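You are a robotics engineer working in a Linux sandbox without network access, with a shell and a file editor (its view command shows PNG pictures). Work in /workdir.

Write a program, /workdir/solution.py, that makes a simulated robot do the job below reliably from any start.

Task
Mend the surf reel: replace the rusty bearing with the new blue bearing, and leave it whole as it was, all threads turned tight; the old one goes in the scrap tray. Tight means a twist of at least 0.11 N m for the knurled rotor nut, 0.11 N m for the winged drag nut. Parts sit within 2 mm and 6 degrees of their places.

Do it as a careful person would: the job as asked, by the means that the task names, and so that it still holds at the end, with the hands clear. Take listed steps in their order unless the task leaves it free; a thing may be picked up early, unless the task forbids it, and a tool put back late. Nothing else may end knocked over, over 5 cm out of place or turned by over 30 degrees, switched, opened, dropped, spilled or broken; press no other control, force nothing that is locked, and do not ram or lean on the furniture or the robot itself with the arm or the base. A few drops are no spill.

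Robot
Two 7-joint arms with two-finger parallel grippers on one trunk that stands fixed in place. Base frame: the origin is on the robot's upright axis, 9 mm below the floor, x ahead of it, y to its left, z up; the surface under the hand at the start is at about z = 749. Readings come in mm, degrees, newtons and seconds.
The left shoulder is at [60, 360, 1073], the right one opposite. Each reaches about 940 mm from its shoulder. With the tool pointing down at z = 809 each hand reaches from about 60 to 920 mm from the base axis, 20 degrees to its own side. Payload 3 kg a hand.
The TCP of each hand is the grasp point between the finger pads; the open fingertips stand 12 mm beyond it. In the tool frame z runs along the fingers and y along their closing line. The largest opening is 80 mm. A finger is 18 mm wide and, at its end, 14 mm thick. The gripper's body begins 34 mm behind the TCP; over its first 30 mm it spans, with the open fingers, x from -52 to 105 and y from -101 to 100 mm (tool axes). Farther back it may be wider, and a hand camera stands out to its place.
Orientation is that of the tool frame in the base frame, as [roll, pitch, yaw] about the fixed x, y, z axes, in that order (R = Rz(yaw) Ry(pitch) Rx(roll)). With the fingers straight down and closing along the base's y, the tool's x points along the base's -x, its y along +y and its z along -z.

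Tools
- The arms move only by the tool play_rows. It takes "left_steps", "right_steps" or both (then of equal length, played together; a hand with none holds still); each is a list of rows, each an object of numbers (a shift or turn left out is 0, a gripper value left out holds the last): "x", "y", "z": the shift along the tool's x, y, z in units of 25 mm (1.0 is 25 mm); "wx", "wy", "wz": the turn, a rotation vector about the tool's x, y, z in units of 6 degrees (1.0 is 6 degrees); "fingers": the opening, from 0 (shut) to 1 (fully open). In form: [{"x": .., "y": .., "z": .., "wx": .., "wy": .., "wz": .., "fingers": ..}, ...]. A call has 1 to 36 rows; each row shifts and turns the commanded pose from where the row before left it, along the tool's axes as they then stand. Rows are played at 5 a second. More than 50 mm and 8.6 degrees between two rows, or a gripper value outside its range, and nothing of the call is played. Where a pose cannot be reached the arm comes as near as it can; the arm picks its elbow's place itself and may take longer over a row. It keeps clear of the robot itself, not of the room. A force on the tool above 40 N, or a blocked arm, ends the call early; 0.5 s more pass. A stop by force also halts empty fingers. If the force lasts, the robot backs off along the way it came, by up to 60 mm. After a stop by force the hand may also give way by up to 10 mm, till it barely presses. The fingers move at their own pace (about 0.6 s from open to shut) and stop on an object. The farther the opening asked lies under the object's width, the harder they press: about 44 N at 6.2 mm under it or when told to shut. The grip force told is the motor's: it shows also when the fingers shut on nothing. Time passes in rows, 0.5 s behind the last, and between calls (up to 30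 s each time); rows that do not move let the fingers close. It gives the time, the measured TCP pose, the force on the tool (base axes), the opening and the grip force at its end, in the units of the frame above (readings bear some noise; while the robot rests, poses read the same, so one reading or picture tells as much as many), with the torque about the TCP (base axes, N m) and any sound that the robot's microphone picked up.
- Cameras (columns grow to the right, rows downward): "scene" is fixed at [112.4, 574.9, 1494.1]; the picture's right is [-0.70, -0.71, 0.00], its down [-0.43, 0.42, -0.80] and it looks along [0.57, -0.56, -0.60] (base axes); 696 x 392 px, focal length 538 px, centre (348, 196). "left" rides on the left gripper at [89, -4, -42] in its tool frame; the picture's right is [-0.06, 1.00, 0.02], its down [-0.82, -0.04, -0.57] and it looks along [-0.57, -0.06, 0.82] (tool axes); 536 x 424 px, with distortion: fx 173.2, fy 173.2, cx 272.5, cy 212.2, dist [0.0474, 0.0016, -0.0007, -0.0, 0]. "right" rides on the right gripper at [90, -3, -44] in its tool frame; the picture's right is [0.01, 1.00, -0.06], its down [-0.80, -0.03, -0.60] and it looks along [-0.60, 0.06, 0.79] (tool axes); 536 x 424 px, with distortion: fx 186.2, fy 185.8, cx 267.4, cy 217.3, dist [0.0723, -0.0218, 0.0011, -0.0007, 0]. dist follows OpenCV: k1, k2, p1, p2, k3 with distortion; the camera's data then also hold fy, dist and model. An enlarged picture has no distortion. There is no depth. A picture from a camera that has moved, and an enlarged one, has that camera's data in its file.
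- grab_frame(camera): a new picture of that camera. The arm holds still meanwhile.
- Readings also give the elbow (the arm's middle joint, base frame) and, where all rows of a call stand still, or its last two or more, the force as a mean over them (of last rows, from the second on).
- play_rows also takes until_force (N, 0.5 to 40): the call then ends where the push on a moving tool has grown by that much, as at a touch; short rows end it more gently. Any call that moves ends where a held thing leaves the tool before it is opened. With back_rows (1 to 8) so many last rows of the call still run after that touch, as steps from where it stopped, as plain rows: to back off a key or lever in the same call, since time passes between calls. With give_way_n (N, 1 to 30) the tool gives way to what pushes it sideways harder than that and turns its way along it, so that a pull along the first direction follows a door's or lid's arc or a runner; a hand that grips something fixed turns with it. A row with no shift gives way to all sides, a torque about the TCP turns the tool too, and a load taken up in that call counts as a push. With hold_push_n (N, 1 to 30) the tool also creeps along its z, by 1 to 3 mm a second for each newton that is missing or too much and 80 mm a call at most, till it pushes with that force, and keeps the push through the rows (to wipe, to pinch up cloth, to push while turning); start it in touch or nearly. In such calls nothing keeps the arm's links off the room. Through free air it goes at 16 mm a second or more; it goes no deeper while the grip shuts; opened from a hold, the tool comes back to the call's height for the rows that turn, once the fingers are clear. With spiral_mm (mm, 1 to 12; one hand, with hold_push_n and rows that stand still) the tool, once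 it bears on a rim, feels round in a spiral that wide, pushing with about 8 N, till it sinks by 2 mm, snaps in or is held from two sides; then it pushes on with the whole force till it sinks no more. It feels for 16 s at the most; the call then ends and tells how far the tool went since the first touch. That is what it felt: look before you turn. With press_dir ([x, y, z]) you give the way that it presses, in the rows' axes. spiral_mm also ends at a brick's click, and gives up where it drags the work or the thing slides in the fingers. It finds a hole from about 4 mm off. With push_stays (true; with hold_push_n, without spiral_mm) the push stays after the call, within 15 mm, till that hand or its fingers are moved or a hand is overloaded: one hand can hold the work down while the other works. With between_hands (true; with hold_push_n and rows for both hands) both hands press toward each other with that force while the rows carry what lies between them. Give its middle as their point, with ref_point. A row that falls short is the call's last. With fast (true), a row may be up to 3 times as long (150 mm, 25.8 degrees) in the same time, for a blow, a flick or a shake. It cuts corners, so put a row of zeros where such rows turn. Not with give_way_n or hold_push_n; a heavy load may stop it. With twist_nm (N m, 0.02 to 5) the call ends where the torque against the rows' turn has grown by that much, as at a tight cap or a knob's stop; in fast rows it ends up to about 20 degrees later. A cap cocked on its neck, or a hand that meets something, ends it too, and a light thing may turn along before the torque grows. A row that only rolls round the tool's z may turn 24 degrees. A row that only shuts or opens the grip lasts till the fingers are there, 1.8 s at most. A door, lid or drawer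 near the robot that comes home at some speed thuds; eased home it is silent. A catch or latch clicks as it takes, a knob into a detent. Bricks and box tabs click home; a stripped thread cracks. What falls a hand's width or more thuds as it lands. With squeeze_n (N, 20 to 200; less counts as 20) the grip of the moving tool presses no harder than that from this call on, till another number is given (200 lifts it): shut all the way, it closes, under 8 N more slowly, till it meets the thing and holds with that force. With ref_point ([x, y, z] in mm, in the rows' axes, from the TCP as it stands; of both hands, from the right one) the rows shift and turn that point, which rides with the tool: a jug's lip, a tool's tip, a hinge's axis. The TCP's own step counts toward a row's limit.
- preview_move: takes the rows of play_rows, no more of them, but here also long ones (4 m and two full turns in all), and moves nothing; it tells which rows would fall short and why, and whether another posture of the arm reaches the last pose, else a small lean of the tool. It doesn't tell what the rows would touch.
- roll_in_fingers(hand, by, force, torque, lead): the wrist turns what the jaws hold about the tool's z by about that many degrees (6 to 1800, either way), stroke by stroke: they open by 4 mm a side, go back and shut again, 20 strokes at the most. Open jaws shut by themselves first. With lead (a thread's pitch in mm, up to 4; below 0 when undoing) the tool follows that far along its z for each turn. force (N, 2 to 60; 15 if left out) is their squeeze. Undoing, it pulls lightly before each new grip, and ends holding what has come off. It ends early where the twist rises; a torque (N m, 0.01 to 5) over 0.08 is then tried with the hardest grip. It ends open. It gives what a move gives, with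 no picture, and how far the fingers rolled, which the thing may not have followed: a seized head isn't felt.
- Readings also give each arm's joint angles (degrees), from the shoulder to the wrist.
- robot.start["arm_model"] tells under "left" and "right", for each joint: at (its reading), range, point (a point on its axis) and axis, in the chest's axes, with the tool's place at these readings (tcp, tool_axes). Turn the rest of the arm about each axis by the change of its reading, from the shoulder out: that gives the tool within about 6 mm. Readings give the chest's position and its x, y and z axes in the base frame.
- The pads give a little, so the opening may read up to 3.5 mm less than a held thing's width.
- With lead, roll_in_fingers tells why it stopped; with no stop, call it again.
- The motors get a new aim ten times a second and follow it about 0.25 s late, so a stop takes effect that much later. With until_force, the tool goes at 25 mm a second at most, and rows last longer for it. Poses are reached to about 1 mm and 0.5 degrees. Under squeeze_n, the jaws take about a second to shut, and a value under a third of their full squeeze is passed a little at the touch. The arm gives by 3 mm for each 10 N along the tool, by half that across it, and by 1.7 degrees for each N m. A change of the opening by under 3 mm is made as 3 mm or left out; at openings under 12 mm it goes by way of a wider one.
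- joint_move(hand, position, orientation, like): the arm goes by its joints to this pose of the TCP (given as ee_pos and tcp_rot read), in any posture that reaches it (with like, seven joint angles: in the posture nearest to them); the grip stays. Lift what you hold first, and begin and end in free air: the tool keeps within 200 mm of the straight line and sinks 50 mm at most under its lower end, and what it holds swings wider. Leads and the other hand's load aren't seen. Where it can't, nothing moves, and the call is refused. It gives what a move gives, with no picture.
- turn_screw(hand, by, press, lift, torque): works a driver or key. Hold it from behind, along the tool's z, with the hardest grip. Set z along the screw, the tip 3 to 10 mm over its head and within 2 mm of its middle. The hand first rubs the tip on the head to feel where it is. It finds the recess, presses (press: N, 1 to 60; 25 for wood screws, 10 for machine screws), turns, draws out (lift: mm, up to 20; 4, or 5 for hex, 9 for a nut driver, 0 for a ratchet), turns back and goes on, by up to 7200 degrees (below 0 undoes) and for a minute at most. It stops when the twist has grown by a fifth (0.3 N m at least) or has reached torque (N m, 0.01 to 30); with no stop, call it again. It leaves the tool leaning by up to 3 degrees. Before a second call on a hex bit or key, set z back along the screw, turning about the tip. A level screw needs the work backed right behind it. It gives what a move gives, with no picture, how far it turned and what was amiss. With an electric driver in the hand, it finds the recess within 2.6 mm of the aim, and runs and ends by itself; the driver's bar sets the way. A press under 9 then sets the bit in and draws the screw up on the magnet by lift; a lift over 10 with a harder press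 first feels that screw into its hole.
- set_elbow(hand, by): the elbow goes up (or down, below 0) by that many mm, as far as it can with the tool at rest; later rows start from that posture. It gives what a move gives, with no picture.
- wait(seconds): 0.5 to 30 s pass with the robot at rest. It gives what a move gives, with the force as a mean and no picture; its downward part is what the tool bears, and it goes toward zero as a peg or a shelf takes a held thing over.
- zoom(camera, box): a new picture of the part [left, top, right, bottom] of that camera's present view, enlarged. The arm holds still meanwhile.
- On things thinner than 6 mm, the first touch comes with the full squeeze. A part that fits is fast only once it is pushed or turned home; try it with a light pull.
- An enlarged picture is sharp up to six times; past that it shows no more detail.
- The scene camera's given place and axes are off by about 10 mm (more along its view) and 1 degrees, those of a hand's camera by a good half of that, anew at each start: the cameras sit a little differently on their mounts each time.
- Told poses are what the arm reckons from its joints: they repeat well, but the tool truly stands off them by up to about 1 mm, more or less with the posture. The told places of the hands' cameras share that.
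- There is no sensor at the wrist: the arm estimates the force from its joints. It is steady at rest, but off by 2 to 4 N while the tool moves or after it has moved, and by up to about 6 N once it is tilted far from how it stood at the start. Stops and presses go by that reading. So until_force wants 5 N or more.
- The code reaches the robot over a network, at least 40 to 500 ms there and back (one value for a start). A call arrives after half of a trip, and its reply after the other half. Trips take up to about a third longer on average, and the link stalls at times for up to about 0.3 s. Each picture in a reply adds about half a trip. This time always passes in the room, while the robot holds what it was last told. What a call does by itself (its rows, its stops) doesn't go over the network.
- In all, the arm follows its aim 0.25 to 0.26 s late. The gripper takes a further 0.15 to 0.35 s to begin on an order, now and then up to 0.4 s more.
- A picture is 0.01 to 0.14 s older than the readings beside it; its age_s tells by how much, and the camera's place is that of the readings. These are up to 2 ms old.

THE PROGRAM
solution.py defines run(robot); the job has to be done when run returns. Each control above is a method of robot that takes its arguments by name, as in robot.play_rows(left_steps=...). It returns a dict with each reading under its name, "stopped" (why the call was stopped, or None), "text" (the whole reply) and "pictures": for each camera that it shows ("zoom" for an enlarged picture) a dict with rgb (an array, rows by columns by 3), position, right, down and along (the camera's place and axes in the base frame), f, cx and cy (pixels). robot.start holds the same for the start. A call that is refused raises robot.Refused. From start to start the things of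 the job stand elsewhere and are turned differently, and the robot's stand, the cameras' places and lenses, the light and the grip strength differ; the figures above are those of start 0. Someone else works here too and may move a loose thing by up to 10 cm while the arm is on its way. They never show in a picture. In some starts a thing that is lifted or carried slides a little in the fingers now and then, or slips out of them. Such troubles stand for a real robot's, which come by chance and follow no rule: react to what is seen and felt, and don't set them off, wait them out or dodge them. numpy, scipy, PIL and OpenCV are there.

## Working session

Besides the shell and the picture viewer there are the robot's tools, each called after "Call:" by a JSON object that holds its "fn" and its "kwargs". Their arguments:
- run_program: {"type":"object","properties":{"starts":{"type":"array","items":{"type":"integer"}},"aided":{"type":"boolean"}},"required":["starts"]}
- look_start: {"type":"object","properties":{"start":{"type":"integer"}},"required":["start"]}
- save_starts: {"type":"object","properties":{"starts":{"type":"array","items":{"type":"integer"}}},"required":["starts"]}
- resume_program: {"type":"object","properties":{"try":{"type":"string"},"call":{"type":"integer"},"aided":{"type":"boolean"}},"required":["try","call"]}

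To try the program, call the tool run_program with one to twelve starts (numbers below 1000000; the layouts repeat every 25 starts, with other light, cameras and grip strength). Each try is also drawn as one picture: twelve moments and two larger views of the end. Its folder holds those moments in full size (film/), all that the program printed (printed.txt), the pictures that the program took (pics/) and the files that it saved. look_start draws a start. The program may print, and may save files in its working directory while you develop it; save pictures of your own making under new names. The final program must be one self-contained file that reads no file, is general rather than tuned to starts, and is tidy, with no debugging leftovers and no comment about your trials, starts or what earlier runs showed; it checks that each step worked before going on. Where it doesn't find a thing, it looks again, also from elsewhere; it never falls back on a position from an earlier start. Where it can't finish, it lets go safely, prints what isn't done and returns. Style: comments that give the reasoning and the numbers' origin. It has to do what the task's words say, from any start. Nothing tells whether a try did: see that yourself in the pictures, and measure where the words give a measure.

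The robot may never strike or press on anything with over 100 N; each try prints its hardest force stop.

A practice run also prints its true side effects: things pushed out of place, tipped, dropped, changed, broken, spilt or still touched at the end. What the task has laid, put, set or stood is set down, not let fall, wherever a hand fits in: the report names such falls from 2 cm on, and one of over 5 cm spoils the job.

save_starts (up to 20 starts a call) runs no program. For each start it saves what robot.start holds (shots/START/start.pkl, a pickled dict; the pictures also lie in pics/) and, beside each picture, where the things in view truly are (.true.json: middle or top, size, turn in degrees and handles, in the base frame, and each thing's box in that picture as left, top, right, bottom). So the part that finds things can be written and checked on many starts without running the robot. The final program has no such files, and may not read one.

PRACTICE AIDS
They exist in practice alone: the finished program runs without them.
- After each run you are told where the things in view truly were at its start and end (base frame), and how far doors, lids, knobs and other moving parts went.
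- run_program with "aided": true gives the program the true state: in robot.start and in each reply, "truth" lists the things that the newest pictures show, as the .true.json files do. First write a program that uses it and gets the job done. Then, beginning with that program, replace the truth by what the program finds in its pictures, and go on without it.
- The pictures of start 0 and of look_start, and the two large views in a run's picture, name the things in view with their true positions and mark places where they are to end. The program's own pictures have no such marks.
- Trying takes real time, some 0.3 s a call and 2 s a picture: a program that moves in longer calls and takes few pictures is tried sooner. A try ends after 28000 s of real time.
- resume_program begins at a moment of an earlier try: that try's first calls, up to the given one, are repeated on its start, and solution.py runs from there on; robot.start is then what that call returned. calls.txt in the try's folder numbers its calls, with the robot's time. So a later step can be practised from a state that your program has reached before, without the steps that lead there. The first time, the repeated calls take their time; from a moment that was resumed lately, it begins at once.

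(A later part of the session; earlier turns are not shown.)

```bash
cd /workdir; ls; ls dev; wc -l dev/*.py; cat dev/a_head.py dev/b_view.py dev/c_hand.py
```

```text
dev
lay.py
pics
runs
shots
solution.py
start0
trace.txt
a_head.py
b_view.py
base.py
base2.py
c_hand.py
coll.py
coll2.py
crops.py
d_fit.py
e1.py
e_reel.py
g_bench.py
h_job.py
lib.py
m.sh
mont.py
ortho.py
z_log.py
z_trace.py
   46 dev/a_head.py
   43 dev/b_view.py
   98 dev/base.py
   91 dev/base2.py
  206 dev/c_hand.py
   46 dev/coll.py
   13 dev/coll2.py
   15 dev/crops.py
   45 dev/d_fit.py
   46 dev/e1.py
  114 dev/e_reel.py
  143 dev/g_bench.py
  333 dev/h_job.py
   28 dev/lib.py
   10 dev/mont.py
   24 dev/ortho.py
   14 dev/z_log.py
   35 dev/z_trace.py
 1350 total
import math
from dataclasses import dataclass

import cv2
import numpy as np
from scipy.optimize import least_squares
from scipy.spatial.transform import Rotation

UP = np.array([0.0, 0.0, 1.0])
TCP = np.zeros(3)
TIPS = np.array([0.0, 0.0, 12.0])
CORNER = np.array([-9.0, 0.0, 12.0])  # the fingertips' lowest edge when the camera's side is raised
CAMERA = np.array([89.0, 0.0, -42.0])

# Heights on the reel, in mm above the table.
NECK_TOP = 91.0
PINION_TOP = 121.0
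FLANGE_RIM = 156.0
SHAFT_TOP = 166.0
CRUISE = 190.0  # clears the whole reel
THREAD = 6.0  # both threads are six turns of 1 mm
TRIES = 4


class Stuck(Exception):
    """A step failed and trying it again didn't help."""


@dataclass(eq=False)
class Part:
    name: str
    radius: float
    height: float
    seat: float  # height of its foot on the reel
    rise: float  # how far above its foot `hold` is when it is gripped
    width: float  # what the jaws read on it
    opening: float  # enough to pass over it, not enough to meet its neighbours
    hold: tuple = (0.0, 0.0, 0.0)  # a point of the tool that lies on its axis
    lean: float = 0.0
    place: np.ndarray = None  # its foot, as last known, while it is off the reel
    angle: float = 0.0  # the yaw at which the hand grips it there

    def foot_in_tool(self):
        return self.hold - attitude(0, self.lean).T @ UP * self.rise


class View:
    """A picture with its camera, corrected by `fix` (shift in mm, turn in degrees, camera axes)."""

    def __init__(self, picture, fix=np.zeros(6)):
        self.picture = picture
        self.rgb = np.asarray(picture["rgb"], np.float32)
        self.focal = np.array([picture["f"], picture.get("fy") or picture["f"]])
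        self.middle = np.array([picture["cx"], picture["cy"]])
        self.correct(fix)

    def correct(self, fix):
        told = np.array([self.picture[k] for k in ("right", "down", "along")], float).T
        self.eye = np.array(self.picture["position"], float) + told @ fix[:3]
        self.axes = told @ Rotation.from_rotvec(fix[3:], degrees=True).as_matrix()

    def project(self, points):
        seen = (np.asarray(points, float) - self.eye) @ self.axes
        depth = np.maximum(seen[..., 2], 1.0)
        x, y = seen[..., 0] / depth, seen[..., 1] / depth
        if self.picture.get("dist") is not None:
            k1, k2, p1, p2, k3 = self.picture["dist"]
            r2 = np.minimum(x * x + y * y, 3.5)  # the polynomial folds back outside the picture
            gain = 1 + r2 * (k1 + r2 * (k2 + r2 * k3))
            x, y = (x * gain + 2 * p1 * x * y + p2 * (r2 + 2 * x * x),
                    y * gain + 2 * p2 * x * y + p1 * (r2 + 2 * y * y))
        return np.stack([x, y], -1) * self.focal + self.middle

    def colours(self, points, image=None):
        """What the picture (or an image of its size) shows at the points; NaN outside it."""
        image = self.rgb if image is None else image
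        pixels = self.project(points).astype(np.float32)
        flat = pixels.reshape(-1, 1, 2)
        values = [cv2.remap(image, flat[i:i + 30000], None, cv2.INTER_LINEAR, borderValue=(np.nan,) * 4)
                  for i in range(0, len(flat), 30000)]  # remap takes under 2**15 rows
        return np.concatenate(values).reshape(pixels.shape[:-1] + image.shape[2:])

    def on_level(self, pixels, z):
        """Where the rays through pixels of an undistorted picture meet the height z."""
        flat = (np.asarray(pixels, float) - self.middle) / self.focal
        rays = np.concatenate([flat, np.ones(flat.shape[:-1] + (1,))], -1) @ self.axes.T
        return self.eye + rays * ((z - self.eye[2]) / rays[..., 2])[..., None]


def wrapped(degrees, period=360):
    return (degrees + period / 2) % period - period / 2


def at_height(place, z):
    return np.array([place[0], place[1], z])


def attitude(yaw, lean=0.0):
    """Tool axes for fingers pointing down. At yaw 0 the camera is on the robot's side;
    a positive lean lowers the camera's side, a negative one raises it."""
    return Rotation.from_euler("ZY", [yaw, -lean], degrees=True).as_matrix() @ np.diag([-1.0, 1.0, -1.0])


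class Hand:
    """One arm with its camera. A pose is a yaw, a lean and the place of `point`, which rides with the tool."""

    def __init__(self, robot, side):
        self.robot, self.side = robot, side
        self.sign = 1 if side == "left" else -1  # the right arm's yaws mirror the left's
        self.reply = robot.start
        self.point = TCP
        self.fix = np.zeros(6)
        self.shoulder = np.array([60.0, self.sign * 360.0, 1073.0])
        self.yaw = self.lean = 0.0
        self.resync()
        self.first_picture = robot.start["pictures"][side]
        self.first_pose = self.tcp, self.axes

    def read(self, name):
        return np.array(self.reply[f"{self.side}_{name}"], float)

    @property
    def tcp(self):
        return self.read("ee_pos")

    @property
    def axes(self):
        return Rotation.from_euler("xyz", self.read("tcp_rot"), degrees=True).as_matrix()

    @property
    def place(self):
        return self.tcp + self.axes @ self.point

    @property
    def aim(self):
        return self.aim_tcp + self.aim_axes @ self.point

    @property
    def width(self):
        return float(self.read("width"))

    def resync(self):
        """Rows are relative to the commanded pose, which after a stop is where the tool stands."""
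        self.aim_tcp, self.aim_axes = self.tcp, self.axes
        closing = self.aim_axes[:, 1]
        yaw = self.yaw + wrapped(math.degrees(math.atan2(-closing[0], closing[1])) - self.yaw)
        tipped = attitude(yaw).T @ self.aim_axes
        lean = math.degrees(math.atan2(-tipped[0, 2], tipped[2, 2]))
        if math.hypot(yaw - self.yaw, lean - self.lean) > 1:
            self.yaw, self.lean = yaw, lean

    def reaches(self, tcp, axes):
        """Whether the pose is in reach with the elbow still bent; a straight arm flips its posture.
        By the arm model the wrist is 207 mm behind the TCP and 88 mm aside, 719 mm from the shoulder at most."""
        to_wrist = tcp - 207 * axes[:, 2] - self.shoulder
        along = to_wrist @ axes[:, 2]
        across = np.linalg.norm(to_wrist - along * axes[:, 2]) - 88
        return 250 < math.hypot(along, across) < 712

    def side_yaw(self, place):
        """The yaw for a raised camera: fingers 75 degrees across the forearm, since in line with it the wrist locks."""
        x, y, _ = place - self.shoulder
        return math.degrees(math.atan2(y, x)) - self.sign * 105

    def yaws(self, first, second):
        """Two yaws given for the left arm as this arm's, the lower first."""
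        return sorted((self.sign * first, self.sign * second))

    def plan(self, legs, step, turn):
        """Rows through the legs (place, yaw, lean), and the TCP pose they end at."""
        tcp, axes, yaw, lean = self.aim_tcp, self.aim_axes, self.yaw, self.lean
        rows = []
        for goal, goal_yaw, goal_lean in legs:
            start = tcp + axes @ self.point
            way = np.linalg.norm(goal - start)
            swing = math.hypot(goal_yaw - yaw, goal_lean - lean)
            count = max(1, math.ceil(way / step), math.ceil(swing / turn))
            for t in np.arange(1, count + 1) / count:
                next_axes = attitude(yaw + t * (goal_yaw - yaw), lean + t * (goal_lean - lean))
                next_tcp = start + t * (goal - start) - next_axes @ self.point
                spin = Rotation.from_matrix(axes.T @ next_axes).as_rotvec(degrees=True)
                rows.append(self.row(axes.T @ (next_tcp - tcp), spin))
                tcp, axes = next_tcp, next_axes
            yaw, lean = goal_yaw, goal_lean
        return rows, tcp, axes

    @staticmethod
    def row(shift, spin=np.zeros(3)):
        return dict(zip(("x", "y", "z", "wx", "wy", "wz"), map(float, (*shift / 25, *spin / 6))))

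    def play(self, rows, **options):
        for i in range(0, len(rows), 36):
            self.reply = self.robot.play_rows(**{f"{self.side}_steps": rows[i:i + 36]}, **options)
            if self.reply["stopped"] or "out of reach" in self.reply["text"]:
                self.resync()
                return False
        return True

    def follow(self, legs, step=40.0, turn=7.5, opening=None, **options):
        """Move through the legs; False where the robot ended the move early."""
        rows, tcp, axes = self.plan(legs, step, turn)
        if opening is not None:
            rows[0]["fingers"] = opening / 80
        self.yaw = (self.yaw + legs[-1][1]) / 2  # so that a stop on the way is read as the right turn
        if not self.play(rows, **options):
            return False
        self.aim_tcp, self.aim_axes = tcp, axes
        _, self.yaw, self.lean = legs[-1]
        return True

    def move(self, goal, yaw=None, lean=None, **options):
        leg = goal, self.yaw if yaw is None else yaw, self.lean if lean is None else lean
        return self.follow([leg], **options)

    def stand_aside(self):
        self.point = TCP
        self.move(np.array([420.0, self.sign * 500.0, 1180.0]), 0.0, 0.0)

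    def roll(self, degrees, rise=0.0):
        """Turn the upright hand about its own axis, anticlockwise from above, which may be done in long rows."""
        count = max(1, math.ceil(abs(degrees) / 22))
        rows = [self.row(-UP * rise / count, -UP * degrees / count)] * count
        self.yaw += degrees / 2
        if not self.play(rows):
            return False
        self.yaw += degrees / 2
        self.aim_tcp = self.aim_tcp + UP * rise
        self.aim_axes = self.aim_axes @ Rotation.from_euler("z", -degrees, degrees=True).as_matrix()
        return True

    def feel(self, goal, force=8.0, step=4.0):
        """Go straight up or down to the goal; False if something is in the way.
        The force reading is noisy, so a stop counts only if it comes again at the same height."""
        yaw, lean = self.yaw, self.lean
        back = math.copysign(3.0, self.aim[2] - goal[2])
        last = math.inf
        for _ in range(6):
            if self.move(goal, yaw, lean, step=step, until_force=force):
                return True
            height = self.place[2]
            if abs(height - last) < 1.5:
                break
            last, step = height, min(step, 2.0)
            self.move(at_height(goal, height + back), yaw, lean)
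        return False

    def open(self, opening):
        """Open the jaws and make sure that they have, as they sometimes start late."""
        for _ in range(3):
            self.play([{"fingers": opening / 80}])
            if abs(self.width - opening) < 3.2:
                break

    def grip(self, part, squeeze=200):
        self.play([{"fingers": 0.0}], squeeze_n=squeeze)
        if self.width > part.width + 1:
            self.rest()
        return self.holds(part)

    def holds(self, part):
        return abs(self.width - part.width) < 2.0

    def settle(self, goal, within=0.3):
        """Joint friction leaves the tool up to a millimetre off its aim. Nudge it there,
        by less than the whole error, which would overshoot."""
        for _ in range(6):
            error = goal - self.place
            if np.linalg.norm(error * (1, 1, 0.6)) < within:
                break
            self.play([self.row(self.aim_axes.T @ error * 0.7)])
        self.aim_tcp = goal - self.aim_axes @ self.point

    def rest(self):
        """The tool creeps on for a moment after a move, and a picture is older than its pose."""
        self.play([{}, {}])

    def picture(self):
        self.rest()
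        self.reply = {**self.reply, **self.robot.grab_frame(camera=self.side)}
        return View(self.reply["pictures"][self.side], self.fix)

    def close_up(self, target, radius):
        """An enlarged picture of the ball round the target."""
        self.rest()
        tcp, axes = self.first_pose
        corners = target + radius * np.vstack([np.eye(3), -np.eye(3)])
        pixels = View(self.first_picture, self.fix).project(tcp + (corners - self.tcp) @ self.axes @ axes.T)
        size = np.array(self.first_picture["rgb"].shape[1::-1])
        half = size / 2 * np.clip(1.1 * (np.ptp(pixels, axis=0) / size).max(), 1 / 6, 0.9)
        middle = np.clip(pixels.mean(0), half, size - half)
        box = [int(v) for v in (*(middle - half), *(middle + half))]
        self.reply = {**self.reply, **self.robot.zoom(camera=self.side, box=box)}
        return View(self.reply["pictures"]["zoom"], self.fix)
```

```bash
cd /workdir; cat dev/d_fit.py dev/e_reel.py
```

```text
def spokes(count):
    angles = np.arange(count) * 2 * math.pi / count
    return np.stack([np.cos(angles), np.sin(angles), np.zeros(count)], -1)


def level_grid(middle, reach, pitch):
    steps = np.arange(-round(reach / pitch), round(reach / pitch) + 1) * pitch
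    x, y = np.meshgrid(steps, steps, indexing="ij")
    return middle + np.stack([x, y, np.zeros_like(x)], -1)


def rim_pixels(view, middle, radius, wall, span, step=0):
    """Edge pixels within `span` mm of the outline of an upright disc whose top is at `middle`,
    and how far under that top each lies: where the wall faces the camera the outline is its foot.
    `step` is +1 or -1 where it's known to get brighter or darker outwards."""
    outward = spokes(120)
    drop = np.where(outward @ (view.eye - middle) > radius, wall, 0.0)
    offsets = np.linspace(-span, span, 2 * round(span / 0.08) + 1)
    points = (middle - drop[:, None] * UP)[:, None] + outward[:, None] * (radius + offsets)[:, None]
    slope = np.gradient(cv2.GaussianBlur(view.colours(points), (0, 1), 2.0), axis=1)
    strength = np.nan_to_num(step * slope.sum(-1) if step else np.linalg.norm(slope, axis=-1))
    best = np.clip(strength.argmax(1), 1, len(offsets) - 2)
    before, peak, after = (strength[np.arange(len(best)), best + k] for k in (-1, 0, 1))
    clear = (peak > np.maximum(before, after)) & (peak > 0.3 * np.median(peak))
    between = 0.5 * (after - before) / np.maximum(2 * peak - before - after, 1e-6)  # the parabola's top
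    found = radius + offsets[best] + between * (offsets[1] - offsets[0])
    return view.project(middle - drop[:, None] * UP + outward * found[:, None])[clear], drop[clear]


def rim_misfit(view, pixels, drop, middle, radius):
    return np.linalg.norm((view.on_level(pixels, middle[2] - drop) - middle)[:, :2], axis=1) - radius


def spot_flange(view, guess, reach):
    """Middle of the spool's pale flange round the black drag nut, and how well it matches (0 to 1)."""
    grid = level_grid(guess, reach + 30, 0.5)
    grey = view.colours(grid).mean(-1)
    grey = np.nan_to_num(grey, nan=np.nanmedian(grey))
    radius = np.linalg.norm(level_grid(TCP, 30, 0.5), axis=-1)
    pattern = np.select([radius < 17, radius < 27.5], [0.0, 1.0], 0.35).astype(np.float32)
    match = cv2.matchTemplate(grey, pattern, cv2.TM_CCOEFF_NORMED)
    i, j = np.unravel_index(match.argmax(), match.shape)
    return grid[i + 60, j + 60], float(match[i, j])


def ramp(value, low, high):
    return np.clip(np.nan_to_num((value - low) / (high - low)), 0, 1)


def reel_likeness(view, feet):
    """How much the picture looks like the whole reel standing at each of these places (0 to 1):
    orange skirt, teal line, pale flange, black nut."""
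    toward = (view.eye - feet) * (1, 1, 0)
    toward /= np.linalg.norm(toward, axis=-1, keepdims=True) + 1e-6
    aside = np.cross(UP, toward)

    def band(radius, height, angles):
        ways = [toward * math.cos(a) + aside * math.sin(a) for a in np.radians(angles)]
        return np.array([view.colours(feet + radius * way + height * UP) for way in ways]) + 4

    skirt, line = band(28, 124, (-30, 0, 30)), band(25, 146, (-30, 0, 30))
    flange, nut = band(23, 157, (-100, -50, 0, 50, 100)), band(8, 162, (0, 120, 240))
    orange = ramp((skirt[..., 0] - skirt[..., 1:].max(-1)) / skirt.sum(-1), 0.05, 0.18).mean(0)
    teal = ramp(np.minimum(line[..., 1] - line[..., 0], 3 * (line[..., 1] - 0.9 * line[..., 2]))
                / line.sum(-1), 0.02, 0.12).mean(0)
    ring = ramp(flange.min(-1) / nut.max(-1).mean(0), 1.1, 2.0).mean(0)
    return ((orange + 0.1) * (teal + 0.3) * (ring + 0.1) / 1.573).astype(np.float32)


def reel_candidates(views, table):
    """Likely places of the reel's foot, the best first. The cameras disagree by a
    centimetre or two, so each one's evidence is spread that far before they are added."""
    feet = level_grid(np.array([600.0, 0.0, table]), 480, 4)
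    maps = [reel_likeness(view, feet) for view in views]
    votes = sum(cv2.GaussianBlur(cv2.dilate(m, np.ones((7, 7))), (0, 0), 2.5) for m in maps)
    found = []
    while len(found) < 3 and votes.max() > 0.3:
        best = np.unravel_index(votes.argmax(), votes.shape)
        found.append((feet[best], votes.max()))
        votes[np.linalg.norm(feet - feet[best], axis=-1) < 70] = 0
    return found


def calibrate(views, guess):
    """The hand camera's error, and the middles of the spool's flange and of the drag nut's disc.
    Both rims must come out at one place from every view."""
    spread = np.repeat([6.0, 0.6], 3)  # how far the told camera pose may be off
    pixels = [view.project(spot_flange(view, guess, 30)[0]) for view in views]

    def middles_apart(q):
        for view in views:
            view.correct(q[:6])
        return np.concatenate([(view.on_level(pixel, q[8]) - q[6:])[:2] for view, pixel in zip(views, pixels)]
                              + [q[:6] / spread, (q[8:] - guess[2]) / 20])

    def rims_apart(q):
        misfits = [0.1 * q[:6] / spread]
        for view, (flange, nut) in zip(views, rims):
            view.correct(q[:6])
            misfits += [rim_misfit(view, *flange, q[6:9], q[12]), rim_misfit(view, *nut, q[9:12], q[13])]
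        return np.concatenate(misfits)

    q = least_squares(middles_apart, np.r_[np.zeros(6), guess]).x
    q = np.r_[q, q[6:] + 5.5 * UP, 27.3, 16.9]
    for span in (3.0, 1.5, 0.8):
        rims = []
        for view in views:
            view.correct(q[:6])
            edge, drop = rim_pixels(view, q[6:9], q[12], 1.0, span, -1)
            far = drop == 0  # the flange's near side shows two edges close together
            rims.append(((edge[far], drop[far]), rim_pixels(view, q[9:12], q[13], 4.6, span, +1)))
        fit = least_squares(rims_apart, q, loss="cauchy", f_scale=span / 4)
        q = fit.x
    rims_apart(q)
    return q[:6], q[6:9], q[9:12], float(np.median(abs(fit.fun)))


def heading(degrees):
    return np.array([math.cos(math.radians(degrees)), math.sin(math.radians(degrees)), 0.0])


def wing_angle(views, top):
    """Direction of the drag nut's wing (0 to 180). It is black on black, but its edges stand
    out once the picture is averaged along them."""
    along, across = np.meshgrid(np.arange(-13, 13.1, 0.5), np.arange(-5.5, 5.6, 0.2), indexing="ij")

    def sharpness(angle):
        points = top + along[..., None] * heading(angle) + across[..., None] * heading(angle + 90)
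        return sum(np.nansum(np.diff(np.median(np.log(view.colours(points).sum(-1) + 20), axis=0)) ** 2)
                   for view in views)

    return float(max(range(180), key=sharpness))


def rotor_angle(views, foot):
    """Direction of the rotor's bail. The dark tops of its two arms give the angle, the bright wire the side."""
    ring = spokes(16)
    arms = np.vstack([ring * (6.0, 3.1, 0) + (0, side * 35.0, 56) for side in (1, -1)])
    outward = 0.8 * np.vstack([ring, ring])
    wire = np.array([heading(a) for a in range(-70, 71, 5)])

    def brightness(points, angle):
        turned = foot + Rotation.from_euler("z", angle, degrees=True).apply(points)
        return np.array([np.log(view.colours(turned).mean(-1) + 10) for view in views])

    def arm_edges(angle):
        step = brightness(arms + outward, angle) - brightness(arms - outward, angle)
        return np.nansum(np.minimum(np.maximum(step, -0.5 * step), 0.5))

    def wire_gleam(angle):
        inside, on, outside = (brightness(wire * r + (51 + 5 * wire[:, :1]) * UP, angle) for r in (36.5, 38.7, 41))
        return np.nansum(np.minimum(abs(on - inside), 0.3) + np.minimum(abs(on - outside), 0.3))

    angles = np.arange(-90, 90, 0.5)
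    scores = np.array([arm_edges(angle) for angle in angles])
    angle = angles[sum(np.roll(scores, k) for k in range(-2, 3)).argmax()]
    return float(max((angle, angle + 180), key=wire_gleam))
```

```bash
cd /workdir; cat dev/g_bench.py dev/h_job.py
```

```text
def hand_hull(opening):
    """Points on the underside of the fingers, palm, side box, camera and wrist, in tool axes."""
    gap = opening / 2
    slabs = [(-9, 9, gap, gap + 14, 12), (-12, 12, gap, gap + 26, -15), (-34, 34, 0, 101, -34),
             (-52, -34, 0, 45, -40), (34, 105, 0, 26, -36), (-55, 55, 0, 55, -130)]
    return np.array([(x, side * y, z) for x0, x1, y0, y1, z in slabs for side in (1, -1)
                     for x in np.linspace(x0, x1, 2 + int((x1 - x0) / 15))
                     for y in np.linspace(y0, y1, 2 + int((y1 - y0) / 15))])


def clearance(points, posts):
    """The least distance of the points from upright cylinders (x, y, top, radius)."""
    aside = np.linalg.norm(points[:, None, :2] - posts[:, :2], axis=-1) - posts[:, 3]
    return np.maximum(aside, points[:, None, 2] - posts[:, 2]).min()


def busy_cells(view, cells):
    """Where the table isn't bare: any edge in the picture, or no picture."""
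    shade = np.log(cv2.GaussianBlur(view.colours(cells), (0, 0), 1.0) + 20)
    edges = np.hypot(*np.gradient(shade, axis=(0, 1))).max(-1)
    return ~(edges < max(0.028, 5 * np.nanpercentile(edges, 25)))


class Bench:
    """The table round the reel: finding things on it, picking them up and setting them down."""

    def __init__(self, hands, axis, facing, parts):
        self.hands, self.hand = hands, hands[0]
        self.axis, self.facing, self.parts = axis, facing, parts
        self.tray = None
        self.cells = self.room = None

    def near_reel(self, behind, left):
        return self.axis + behind * heading(self.facing) + left * heading(self.facing + 90)

    def use(self, hand):
        if hand is not self.hand:
            self.rise()
            self.hand.stand_aside()
            self.hand = hand

    def rise(self):
        hand = self.hand
        hand.move(at_height(hand.aim, max(hand.aim[2], self.axis[2] + CRUISE)))

    def travel(self, goal, yaw, lean=0.0, point=None, opening=None):
        """Up, across above the reel, and down to the goal."""
        hand = self.hand
        if point is not None:
            hand.point = point
        cruise = self.axis[2] + CRUISE
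        above = at_height(goal, max(goal[2], cruise)), yaw, lean
        for _ in range(3):
            legs = [above]
            if hand.aim[2] < cruise - 1:
                legs[:0] = [(at_height(hand.aim, cruise), hand.yaw, hand.lean)] * 2
            if hand.follow(legs):
                if opening is not None:
                    hand.open(opening)
                if goal[2] >= cruise or hand.move(goal, step=25):
                    return
        raise Stuck(f"the {hand.side} arm can't get to {goal.round()}: {hand.reply['stopped']}")

    def survey(self):
        """Look over the table from in front of the reel and note how much bare room each spot has."""
        self.travel(self.near_reel(-140, 0) + 350 * UP, 0.0, point=TIPS, opening=80)
        view = self.hand.picture()
        self.cells = level_grid(self.axis, 400, 2.5)
        bare = ~busy_cells(view, self.cells)
        self.room = 2.5 * cv2.distanceTransform(bare.astype(np.uint8), cv2.DIST_L2, 5)
        return view

    def posts(self, but):
        """Everything known to stand on the table, as cylinders for `clearance`."""
        things = [(self.near_reel(behind, left), top, radius) for behind, left, top, radius in (
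            (0, 0, 178, 43), (55, 0, 80, 25), (97, 0, 112, 22), (45, 58, 45, 21),  # reel, stem, post, crank
            (5, 0, 8, 56), (65, 0, 8, 56))]  # base plate
        things += [(p.place, p.height, p.radius) for p in self.parts if p.place is not None and p is not but]
        if self.tray is not None:
            things.append((self.tray, 22, 62))
        return np.array([(*place[:2], self.axis[2] + top, radius) for place, top, radius in things])

    def free_spot(self, part, point, hands):
        """The nearest bare spot in front of the reel, with its yaw, where the hands can work on the part."""
        spots, room = self.cells[::4, ::4].reshape(-1, 3), self.room[::4, ::4].ravel()
        ahead = (self.axis - spots) @ heading(self.facing)
        needs = max(part.radius, part.opening / 2 + 14) + 10
        spots = spots[(room > needs) & (ahead > 100) & (ahead < 290)]
        posts, hull = self.posts(part), hand_hull(part.opening)
        for spot in spots[np.argsort(np.linalg.norm(spots - self.near_reel(-120, 40 * self.hand.sign), axis=1))]:
            yaw = self.hand.side_yaw(spot) if part.lean else 0.0
            axes = attitude(yaw, part.lean)
            tcp = spot - axes @ point
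            if (all(hand.reaches(tcp + CRUISE * UP, axes) for hand in hands)
                    and clearance(spot[None], posts) > needs + 12 and clearance(tcp + hull @ axes.T, posts) > 12):
                return spot, yaw
        raise Stuck(f"no room on the table for the {part.name}")

    def set_down(self, part):
        """Stand the held part on a free spot. False if it left the fingers on the way."""
        hand = self.hand
        for _ in range(TRIES):
            spot, yaw = self.free_spot(part, hand.point, {hand, self.hands[0]})
            self.travel(spot + 28 * UP, yaw, part.lean)
            part.place, part.angle = spot, yaw
            if not hand.holds(part):
                return False
            hand.settle(spot + 28 * UP, 0.8)
            hand.feel(spot - 0.5 * UP, force=10)
            if hand.place[2] < spot[2] + 8:
                held = hand.holds(part)
                hand.open(part.opening)
                return held
            self.room[np.linalg.norm(self.cells - spot, axis=-1) < 80] = 0  # something has been put there
        raise Stuck(f"the {part.name} can't be set down")

    def fetch(self, part):
        hand = self.hand
        for _ in range(TRIES):
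            self.locate(part)
            yaw = part.angle
            if self.pick(part, part.place, yaw):
                part.place = None
                return
            hand.open(part.opening)
        raise Stuck(f"the {part.name} can't be picked up")

    def pick(self, part, foot, yaw, squeeze=200):
        """Grip the part that stands at `foot`; the hand's point is then its foot."""
        hand = self.hand
        above = foot + UP * (part.height - part.rise + 17)
        self.travel(above, yaw, part.lean, part.foot_in_tool(), part.opening)
        hand.settle(above, 0.6)
        if not hand.feel(foot, force=10) and hand.place[2] > foot[2] + 1.5:
            return False
        hand.settle(foot, 0.6)
        if not hand.grip(part, squeeze):
            return False
        # The jaws centre it between them; along them it stays where it stood.
        hand.point = np.where((1, 0, 1), hand.axes.T @ (foot - hand.tcp), hand.point)
        return True


class Repair:
    """The steps on the reel, as its leaflet shows them."""

    def __init__(self, robot):
        self.robot = robot
        self.hands = [Hand(robot, "left"), Hand(robot, "right")]
        self.drag_nut = Part("drag nut", 17, 18.8, 156.7, 24.5, 6.2, 30)
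        self.spool = Part("spool", 28.5, 49, 107.8, 51, 54, 70)
        self.shim = Part("shim", 11, 5, 127, 12.7, 20.5, 30)
        self.gear = Part("clicker gear", 8, 6, 121, 12.8, 14.2, 24)
        self.rotor_nut = Part("rotor nut", 10.5, 13, 106, 21, 19.1, 27)
        self.rotor = Part("rotor", 40, 56, 84, 59, 7, 16)
        self.retainer = Part("retainer", 16.5, 10, 91, 3, 32.3, 43, (-6, 0, 12), -35)
        self.old = Part("rusty bearing", 11, 11, 88, 15, 20.7, 32)
        self.new = Part("blue bearing", 11, 11, 88, 15, 20.7, 32)
        self.hand = self.bench = self.axis = None
        self.wing = self.slack = None

    def on_axis(self, height):
        return self.axis + height * UP

    @property
    def level(self):
        """Height of the hand's point above the table."""
        return self.hand.place[2] - self.axis[2]

    def find_reel(self):
        views = [View(picture) for picture in self.robot.start["pictures"].values()]
        for foot, _ in reel_candidates(views, 742.0):
            self.hands.sort(key=lambda hand: np.linalg.norm(foot - hand.shoulder))
            self.hand = self.hands[0]
            self.hands[1].stand_aside()
            if self.measure_reel(foot + FLANGE_RIM * UP):
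                return
        raise Stuck("the reel wasn't found")

    def measure_reel(self, guess):
        hand = self.hand
        views = []
        for point, height, yaw, lean in (
                (TCP, 135, 0, 0), (TCP, 135, -90 * hand.sign, 0), (CAMERA, 160, hand.side_yaw(guess), -35),
                (TCP, 135, -180 * hand.sign, 0), (CAMERA, 150, -180 * hand.sign, 0),
                (CAMERA, 260, -180 * hand.sign, 0)):
            hand.point = point
            hand.move(guess + height * UP, yaw, lean)
            views.append(hand.close_up(guess, 50 if views else 70))
            seen, match = spot_flange(views[-1], guess, 35)
            if match < 0.5:
                return False
            if len(views) == 1:
                guess = seen
        fix, flange, nut, misfit = calibrate(views, guess)
        if misfit > 0.3:
            return False
        hand.fix = fix
        self.axis = at_height(nut, flange[2] - FLANGE_RIM)
        self.slack = float(np.clip(nut[2] - flange[2] - 4.9, 0, THREAD))  # the rims are 4.9 mm apart when tight
        self.wing = wing_angle(views, nut + 13.8 * UP)
        facing = wrapped(rotor_angle(views, self.on_axis(self.rotor.seat)))
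        self.rotor.hold = (0, -35.3 * hand.sign, 0)  # by the arm on this hand's side
        self.bench = Bench(self.hands, self.axis, facing, [
            self.drag_nut, self.spool, self.shim, self.gear, self.rotor_nut, self.rotor, self.retainer,
            self.old, self.new])
        return True

    def touch_shaft(self):
        """Take the reel's height from a touch on its shaft, as the thin parts leave under a millimetre."""
        hand = self.hand
        self.bench.travel(self.on_axis(SHAFT_TOP + 4), -90 * hand.sign, point=TIPS, opening=0)
        if hand.feel(self.on_axis(SHAFT_TOP - 6), force=6, step=1) or abs(self.level - SHAFT_TOP) > 3:
            raise Stuck("the shaft isn't where it was seen")
        self.axis[2] += self.level - SHAFT_TOP

    def yaw_on_reel(self, part):
        if part.lean:
            return self.hand.side_yaw(self.axis)
        if part is self.drag_nut:
            return self.hand.yaws(-180, 0)[0] + self.wing
        if part is self.rotor_nut:
            return self.hand.yaws(-205, 65)[1]
        if part in (self.shim, self.gear):
            return self.bench.facing - 90 * self.hand.sign  # fingers between the rotor's arms
        return self.bench.facing

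    # ----- Taking apart -----

    def take_off(self, part, loosen=None):
        for _ in range(TRIES):
            gripped = loosen() if loosen else self.bench.pick(part, self.on_axis(part.seat), self.yaw_on_reel(part))
            if gripped and self.lift_off(part):
                if self.bench.set_down(part) or self.bench.search(part):
                    return
            self.hand.open(part.opening)
        raise Stuck(f"the {part.name} won't come off")

    def lift_off(self, part):
        return self.hand.feel(self.on_axis(SHAFT_TOP + 6), force=12, step=5) and self.hand.holds(part)

    def undo_drag_nut(self):
        hand, nut = self.hand, self.drag_nut
        low, high = hand.yaws(-180, 0)
        if not self.bench.pick(nut, self.on_axis(nut.seat + self.slack), low + self.wing, squeeze=25):
            return False
        turns = self.slack
        while True:
            stroke = high - hand.yaw
            hand.roll(stroke, np.clip(THREAD - turns, 0, stroke / 360))
            turns += stroke / 360
            if turns > THREAD + 0.4:
                return hand.grip(nut)
            hand.open(42)
            hand.roll(low - hand.yaw)
            hand.settle(self.on_axis(nut.seat + min(turns, THREAD)), 0.8)
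            if not hand.grip(nut, squeeze=25):
                return False

    def lean_onto_rotor_nut(self):
        """The palm meets the shaft before upright fingers reach the seated nut. Leaning them
        gains 4 mm; go down till the palm touches and return that place."""
        hand = self.hand
        middle = self.bench.facing - 90 * hand.sign
        self.bench.travel(self.on_axis(145), middle, 25, np.array([5.0, 0, 12]), 25)
        hand.settle(self.on_axis(145), 0.6)
        hand.feel(self.on_axis(120))
        if hand.feel(self.on_axis(111), force=6, step=1) or abs(self.level - 115.7) > 2.5:
            raise Stuck("the fingers don't get down to the rotor nut")
        return self.on_axis(self.level + 0.4)

    def work_rotor_nut(self, place, way, **options):
        """One leaning quarter turn between the rotor's arms, anticlockwise for way +1. Gives the angle turned."""
        hand = self.hand
        middle = self.bench.facing - 90 * hand.sign
        hand.move(place, middle - 45 * way, 25)
        hand.settle(place, 0.7)
        turned = 0.0
        if hand.grip(self.rotor_nut):
            hand.move(place, middle + 45 * way, **options)
            if hand.holds(self.rotor_nut):
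                turned = 45 + way * (hand.yaw - middle)
        hand.open(25)
        return turned

    def leave_rotor_nut(self, place):
        self.hand.move(place + UP, self.bench.facing - 90 * self.hand.sign, 25)

    def undo_rotor_nut(self):
        hand, nut = self.hand, self.rotor_nut
        place = self.lean_onto_rotor_nut()
        turned = 0.0
        for _ in range(24):
            turned += self.work_rotor_nut(place, +1)
            if turned > 4 * 360 - 10:
                break
        self.leave_rotor_nut(place)
        low, high = hand.yaws(-205, 65)
        foot = self.on_axis(nut.seat + THREAD - 0.6)
        if not self.bench.pick(nut, foot, low):
            return False
        for stroke in range(3):
            if stroke:
                hand.open(nut.opening)
                hand.roll(low - hand.yaw)
                hand.settle(foot, 0.6)
                hand.grip(nut)
            hand.roll(high - hand.yaw, 0.6)
        return hand.holds(nut)

    def see_rotor(self):
        views = self.bench.look_round(self.on_axis(140), 48, 140)
        return wrapped(rotor_angle(views, self.on_axis(self.rotor.seat)))

    def grip_rotor(self):
        return self.bench.pick(self.rotor, self.on_axis(self.rotor.seat), self.see_rotor())

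    def pull_old_bearing(self):
        hand, old = self.hand, self.old
        yaw = hand.side_yaw(self.axis)
        self.bench.travel(self.on_axis(PINION_TOP + 5), yaw, -40, CORNER, 28)
        hand.settle(self.on_axis(PINION_TOP + 5), 0.5)
        hand.feel(self.on_axis(NECK_TOP + 3))
        if hand.feel(self.on_axis(NECK_TOP - 5), force=6, step=1) or abs(self.level - NECK_TOP) > 2.5:
            raise Stuck("the fingers don't get down to the rusty bearing")
        bottom = self.level + 0.3
        way = 1
        for rise, pull in ((5, 4.0), (34, 8.0)):
            hand.open(28)
            hand.move(self.on_axis(bottom), yaw - 20 * way, -40)
            hand.settle(self.on_axis(bottom), 0.5)
            if not hand.grip(old):
                return False
            for _ in range(14):
                hand.move(self.on_axis(self.level + pull), yaw + 20 * way, turn=4)
                way = -way
                if self.level > bottom + rise or not hand.holds(old):
                    break
        return self.lift_off(old)

    def scrap_old_bearing(self):
        hand = self.hand
        self.bench.locate_tray()
        if not any(self.pull_old_bearing() for _ in range(TRIES)):
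            raise Stuck("the rusty bearing won't come off")
        floor = self.bench.tray + 4 * UP
        self.bench.travel(floor + 30 * UP, hand.side_yaw(floor), -20)
        hand.feel(floor - 4 * UP, step=3)
        hand.open(self.old.opening)

    # ----- Putting together -----

    def put_on(self, part, rests_at=None):
        """Fetch the part and lower it down the shaft till it rests; the hand still holds it."""
        hand = self.hand
        rests_at = rests_at or part.seat
        above = self.on_axis(SHAFT_TOP + 3)
        for _ in range(TRIES):
            self.bench.fetch(part)
            self.bench.travel(above + 5 * UP, self.yaw_on_reel(part), part.lean)
            self.inspect(part)
            hand.feel(above)
            hand.settle(above)
            if hand.feel(self.on_axis(max(SHAFT_TOP - 6, rests_at - 1.2)), force=6, step=1.5):
                hand.feel(self.on_axis(rests_at - 1.2))
            if self.level < rests_at + 1.5 and hand.holds(part):
                return
            if self.lift_off(part):
                self.bench.set_down(part)
        raise Stuck(f"the {part.name} won't go on")

    def refit(self, part):
        self.put_on(part)
        self.hand.open(part.opening)

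    def fit_new_bearing(self):
        hand, new = self.hand, self.new
        self.put_on(new, PINION_TOP)
        yaw = hand.yaw
        for twist, depth in ((-30, 4.5), (0, 5), (-30, 5.5), (0, 5.5)):
            hand.move(self.on_axis(PINION_TOP - depth), yaw + twist * hand.sign, 0)
        hand.move(self.on_axis(self.level))
        hand.open(new.opening)
        top = new.seat + new.height
        self.bench.travel(self.on_axis(PINION_TOP + 15), hand.side_yaw(self.axis), -40, CORNER, 14)
        hand.settle(self.on_axis(PINION_TOP + 15), 0.5)
        hand.move(self.on_axis(top - 2), step=2)
        for _ in range(8):
            before = self.level
            hand.move(self.on_axis(before - 7.5), lean=-40, step=1.5)
            if self.level > before - 0.3:
                break
        if self.level > top + 1.2:
            raise Stuck("the blue bearing won't go home")

    def fit_rotor_nut(self):
        hand, nut = self.hand, self.rotor_nut
        self.put_on(nut, nut.seat + THREAD)
        low, high = hand.yaws(-205, 65)
        turned = 0.0
        for stroke in range(3):
            if stroke:
                hand.roll(high - hand.yaw)
                hand.point = nut.foot_in_tool()
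                hand.settle(self.on_axis(nut.seat + THREAD - 0.8), 0.5)
                hand.grip(nut)
            start = hand.yaw
            hand.roll(low - hand.yaw, -0.6)
            turned += (start - hand.yaw) * hand.holds(nut)
            hand.open(nut.opening)
        place = self.lean_onto_rotor_nut()
        for _ in range(32):
            if turned > THREAD * 360 + 100:
                break
            turned += self.work_rotor_nut(place, -1)
        print('tight check', [self.work_rotor_nut(place, -1, twist_nm=0.15) for _ in range(3)])
        self.leave_rotor_nut(place)

    def square_rotor(self):
        """The rotor spins freely and the leaning fingers brush it; turn it back to how it stood."""
        for _ in range(TRIES):
            angle = self.see_rotor()
            if abs(angle - self.bench.facing) < 2:
                return
            if self.bench.pick(self.rotor, self.on_axis(self.rotor.seat), angle, squeeze=20):
                self.hand.move(self.hand.aim, self.bench.facing, turn=4)
            self.hand.open(self.rotor.opening)
        raise Stuck("the rotor can't be turned back")

    def fit_drag_nut(self):
        hand, nut = self.hand, self.drag_nut
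        self.put_on(nut, nut.seat + THREAD)
        low, high = hand.yaws(-180, 0)
        hand.grip(nut, squeeze=20)
        turned = 0.0
        while hand.width < nut.width + 1.8:
            if turned > (THREAD + 2) * 360:
                raise Stuck("the drag nut doesn't get tight")
            if hand.yaw < low + 1:
                hand.open(42)
                hand.roll(high - hand.yaw)
                hand.point = nut.foot_in_tool()
                hand.settle(self.on_axis(nut.seat + max(THREAD - turned / 360, 0)), 0.8)
                if not hand.grip(nut, squeeze=20):
                    raise Stuck("the drag nut can't be gripped")
            stroke = min(hand.yaw - low, max(15, THREAD * 360 - 15 - turned))
            hand.roll(-stroke, -stroke / 360)
            turned += stroke
        print('drag nut turned', turned)
        hand.open(44)

    def steps(self):
        return [
            ("find the reel", self.find_reel),
            ("find the blue bearing and the scrap tray", self.find_things),
            ("take off the drag nut", lambda: self.take_off(self.drag_nut, self.undo_drag_nut)),
            ("take off the spool", lambda: self.take_off(self.spool)),
            ("feel the shaft", self.touch_shaft),
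            ("take off the shim", lambda: self.take_off(self.shim)),
            ("take off the clicker gear", lambda: self.take_off(self.gear)),
            ("take off the rotor nut", lambda: self.take_off(self.rotor_nut, self.undo_rotor_nut)),
            ("take off the rotor", lambda: self.take_off(self.rotor, self.grip_rotor)),
            ("take off the retainer", lambda: self.take_off(self.retainer)),
            ("put the rusty bearing in the scrap tray", self.scrap_old_bearing),
            ("fit the blue bearing", self.fit_new_bearing),
            ("refit the retainer", lambda: self.refit(self.retainer)),
            ("refit the rotor", lambda: self.refit(self.rotor)),
            ("refit and tighten the rotor nut", self.fit_rotor_nut),
            ("turn the rotor back", self.square_rotor),
            ("refit the clicker gear", lambda: self.refit(self.gear)),
            ("refit the shim", lambda: self.refit(self.shim)),
            ("refit the spool", lambda: self.refit(self.spool)),
            ("refit and tighten the drag nut", self.fit_drag_nut),
        ]
```

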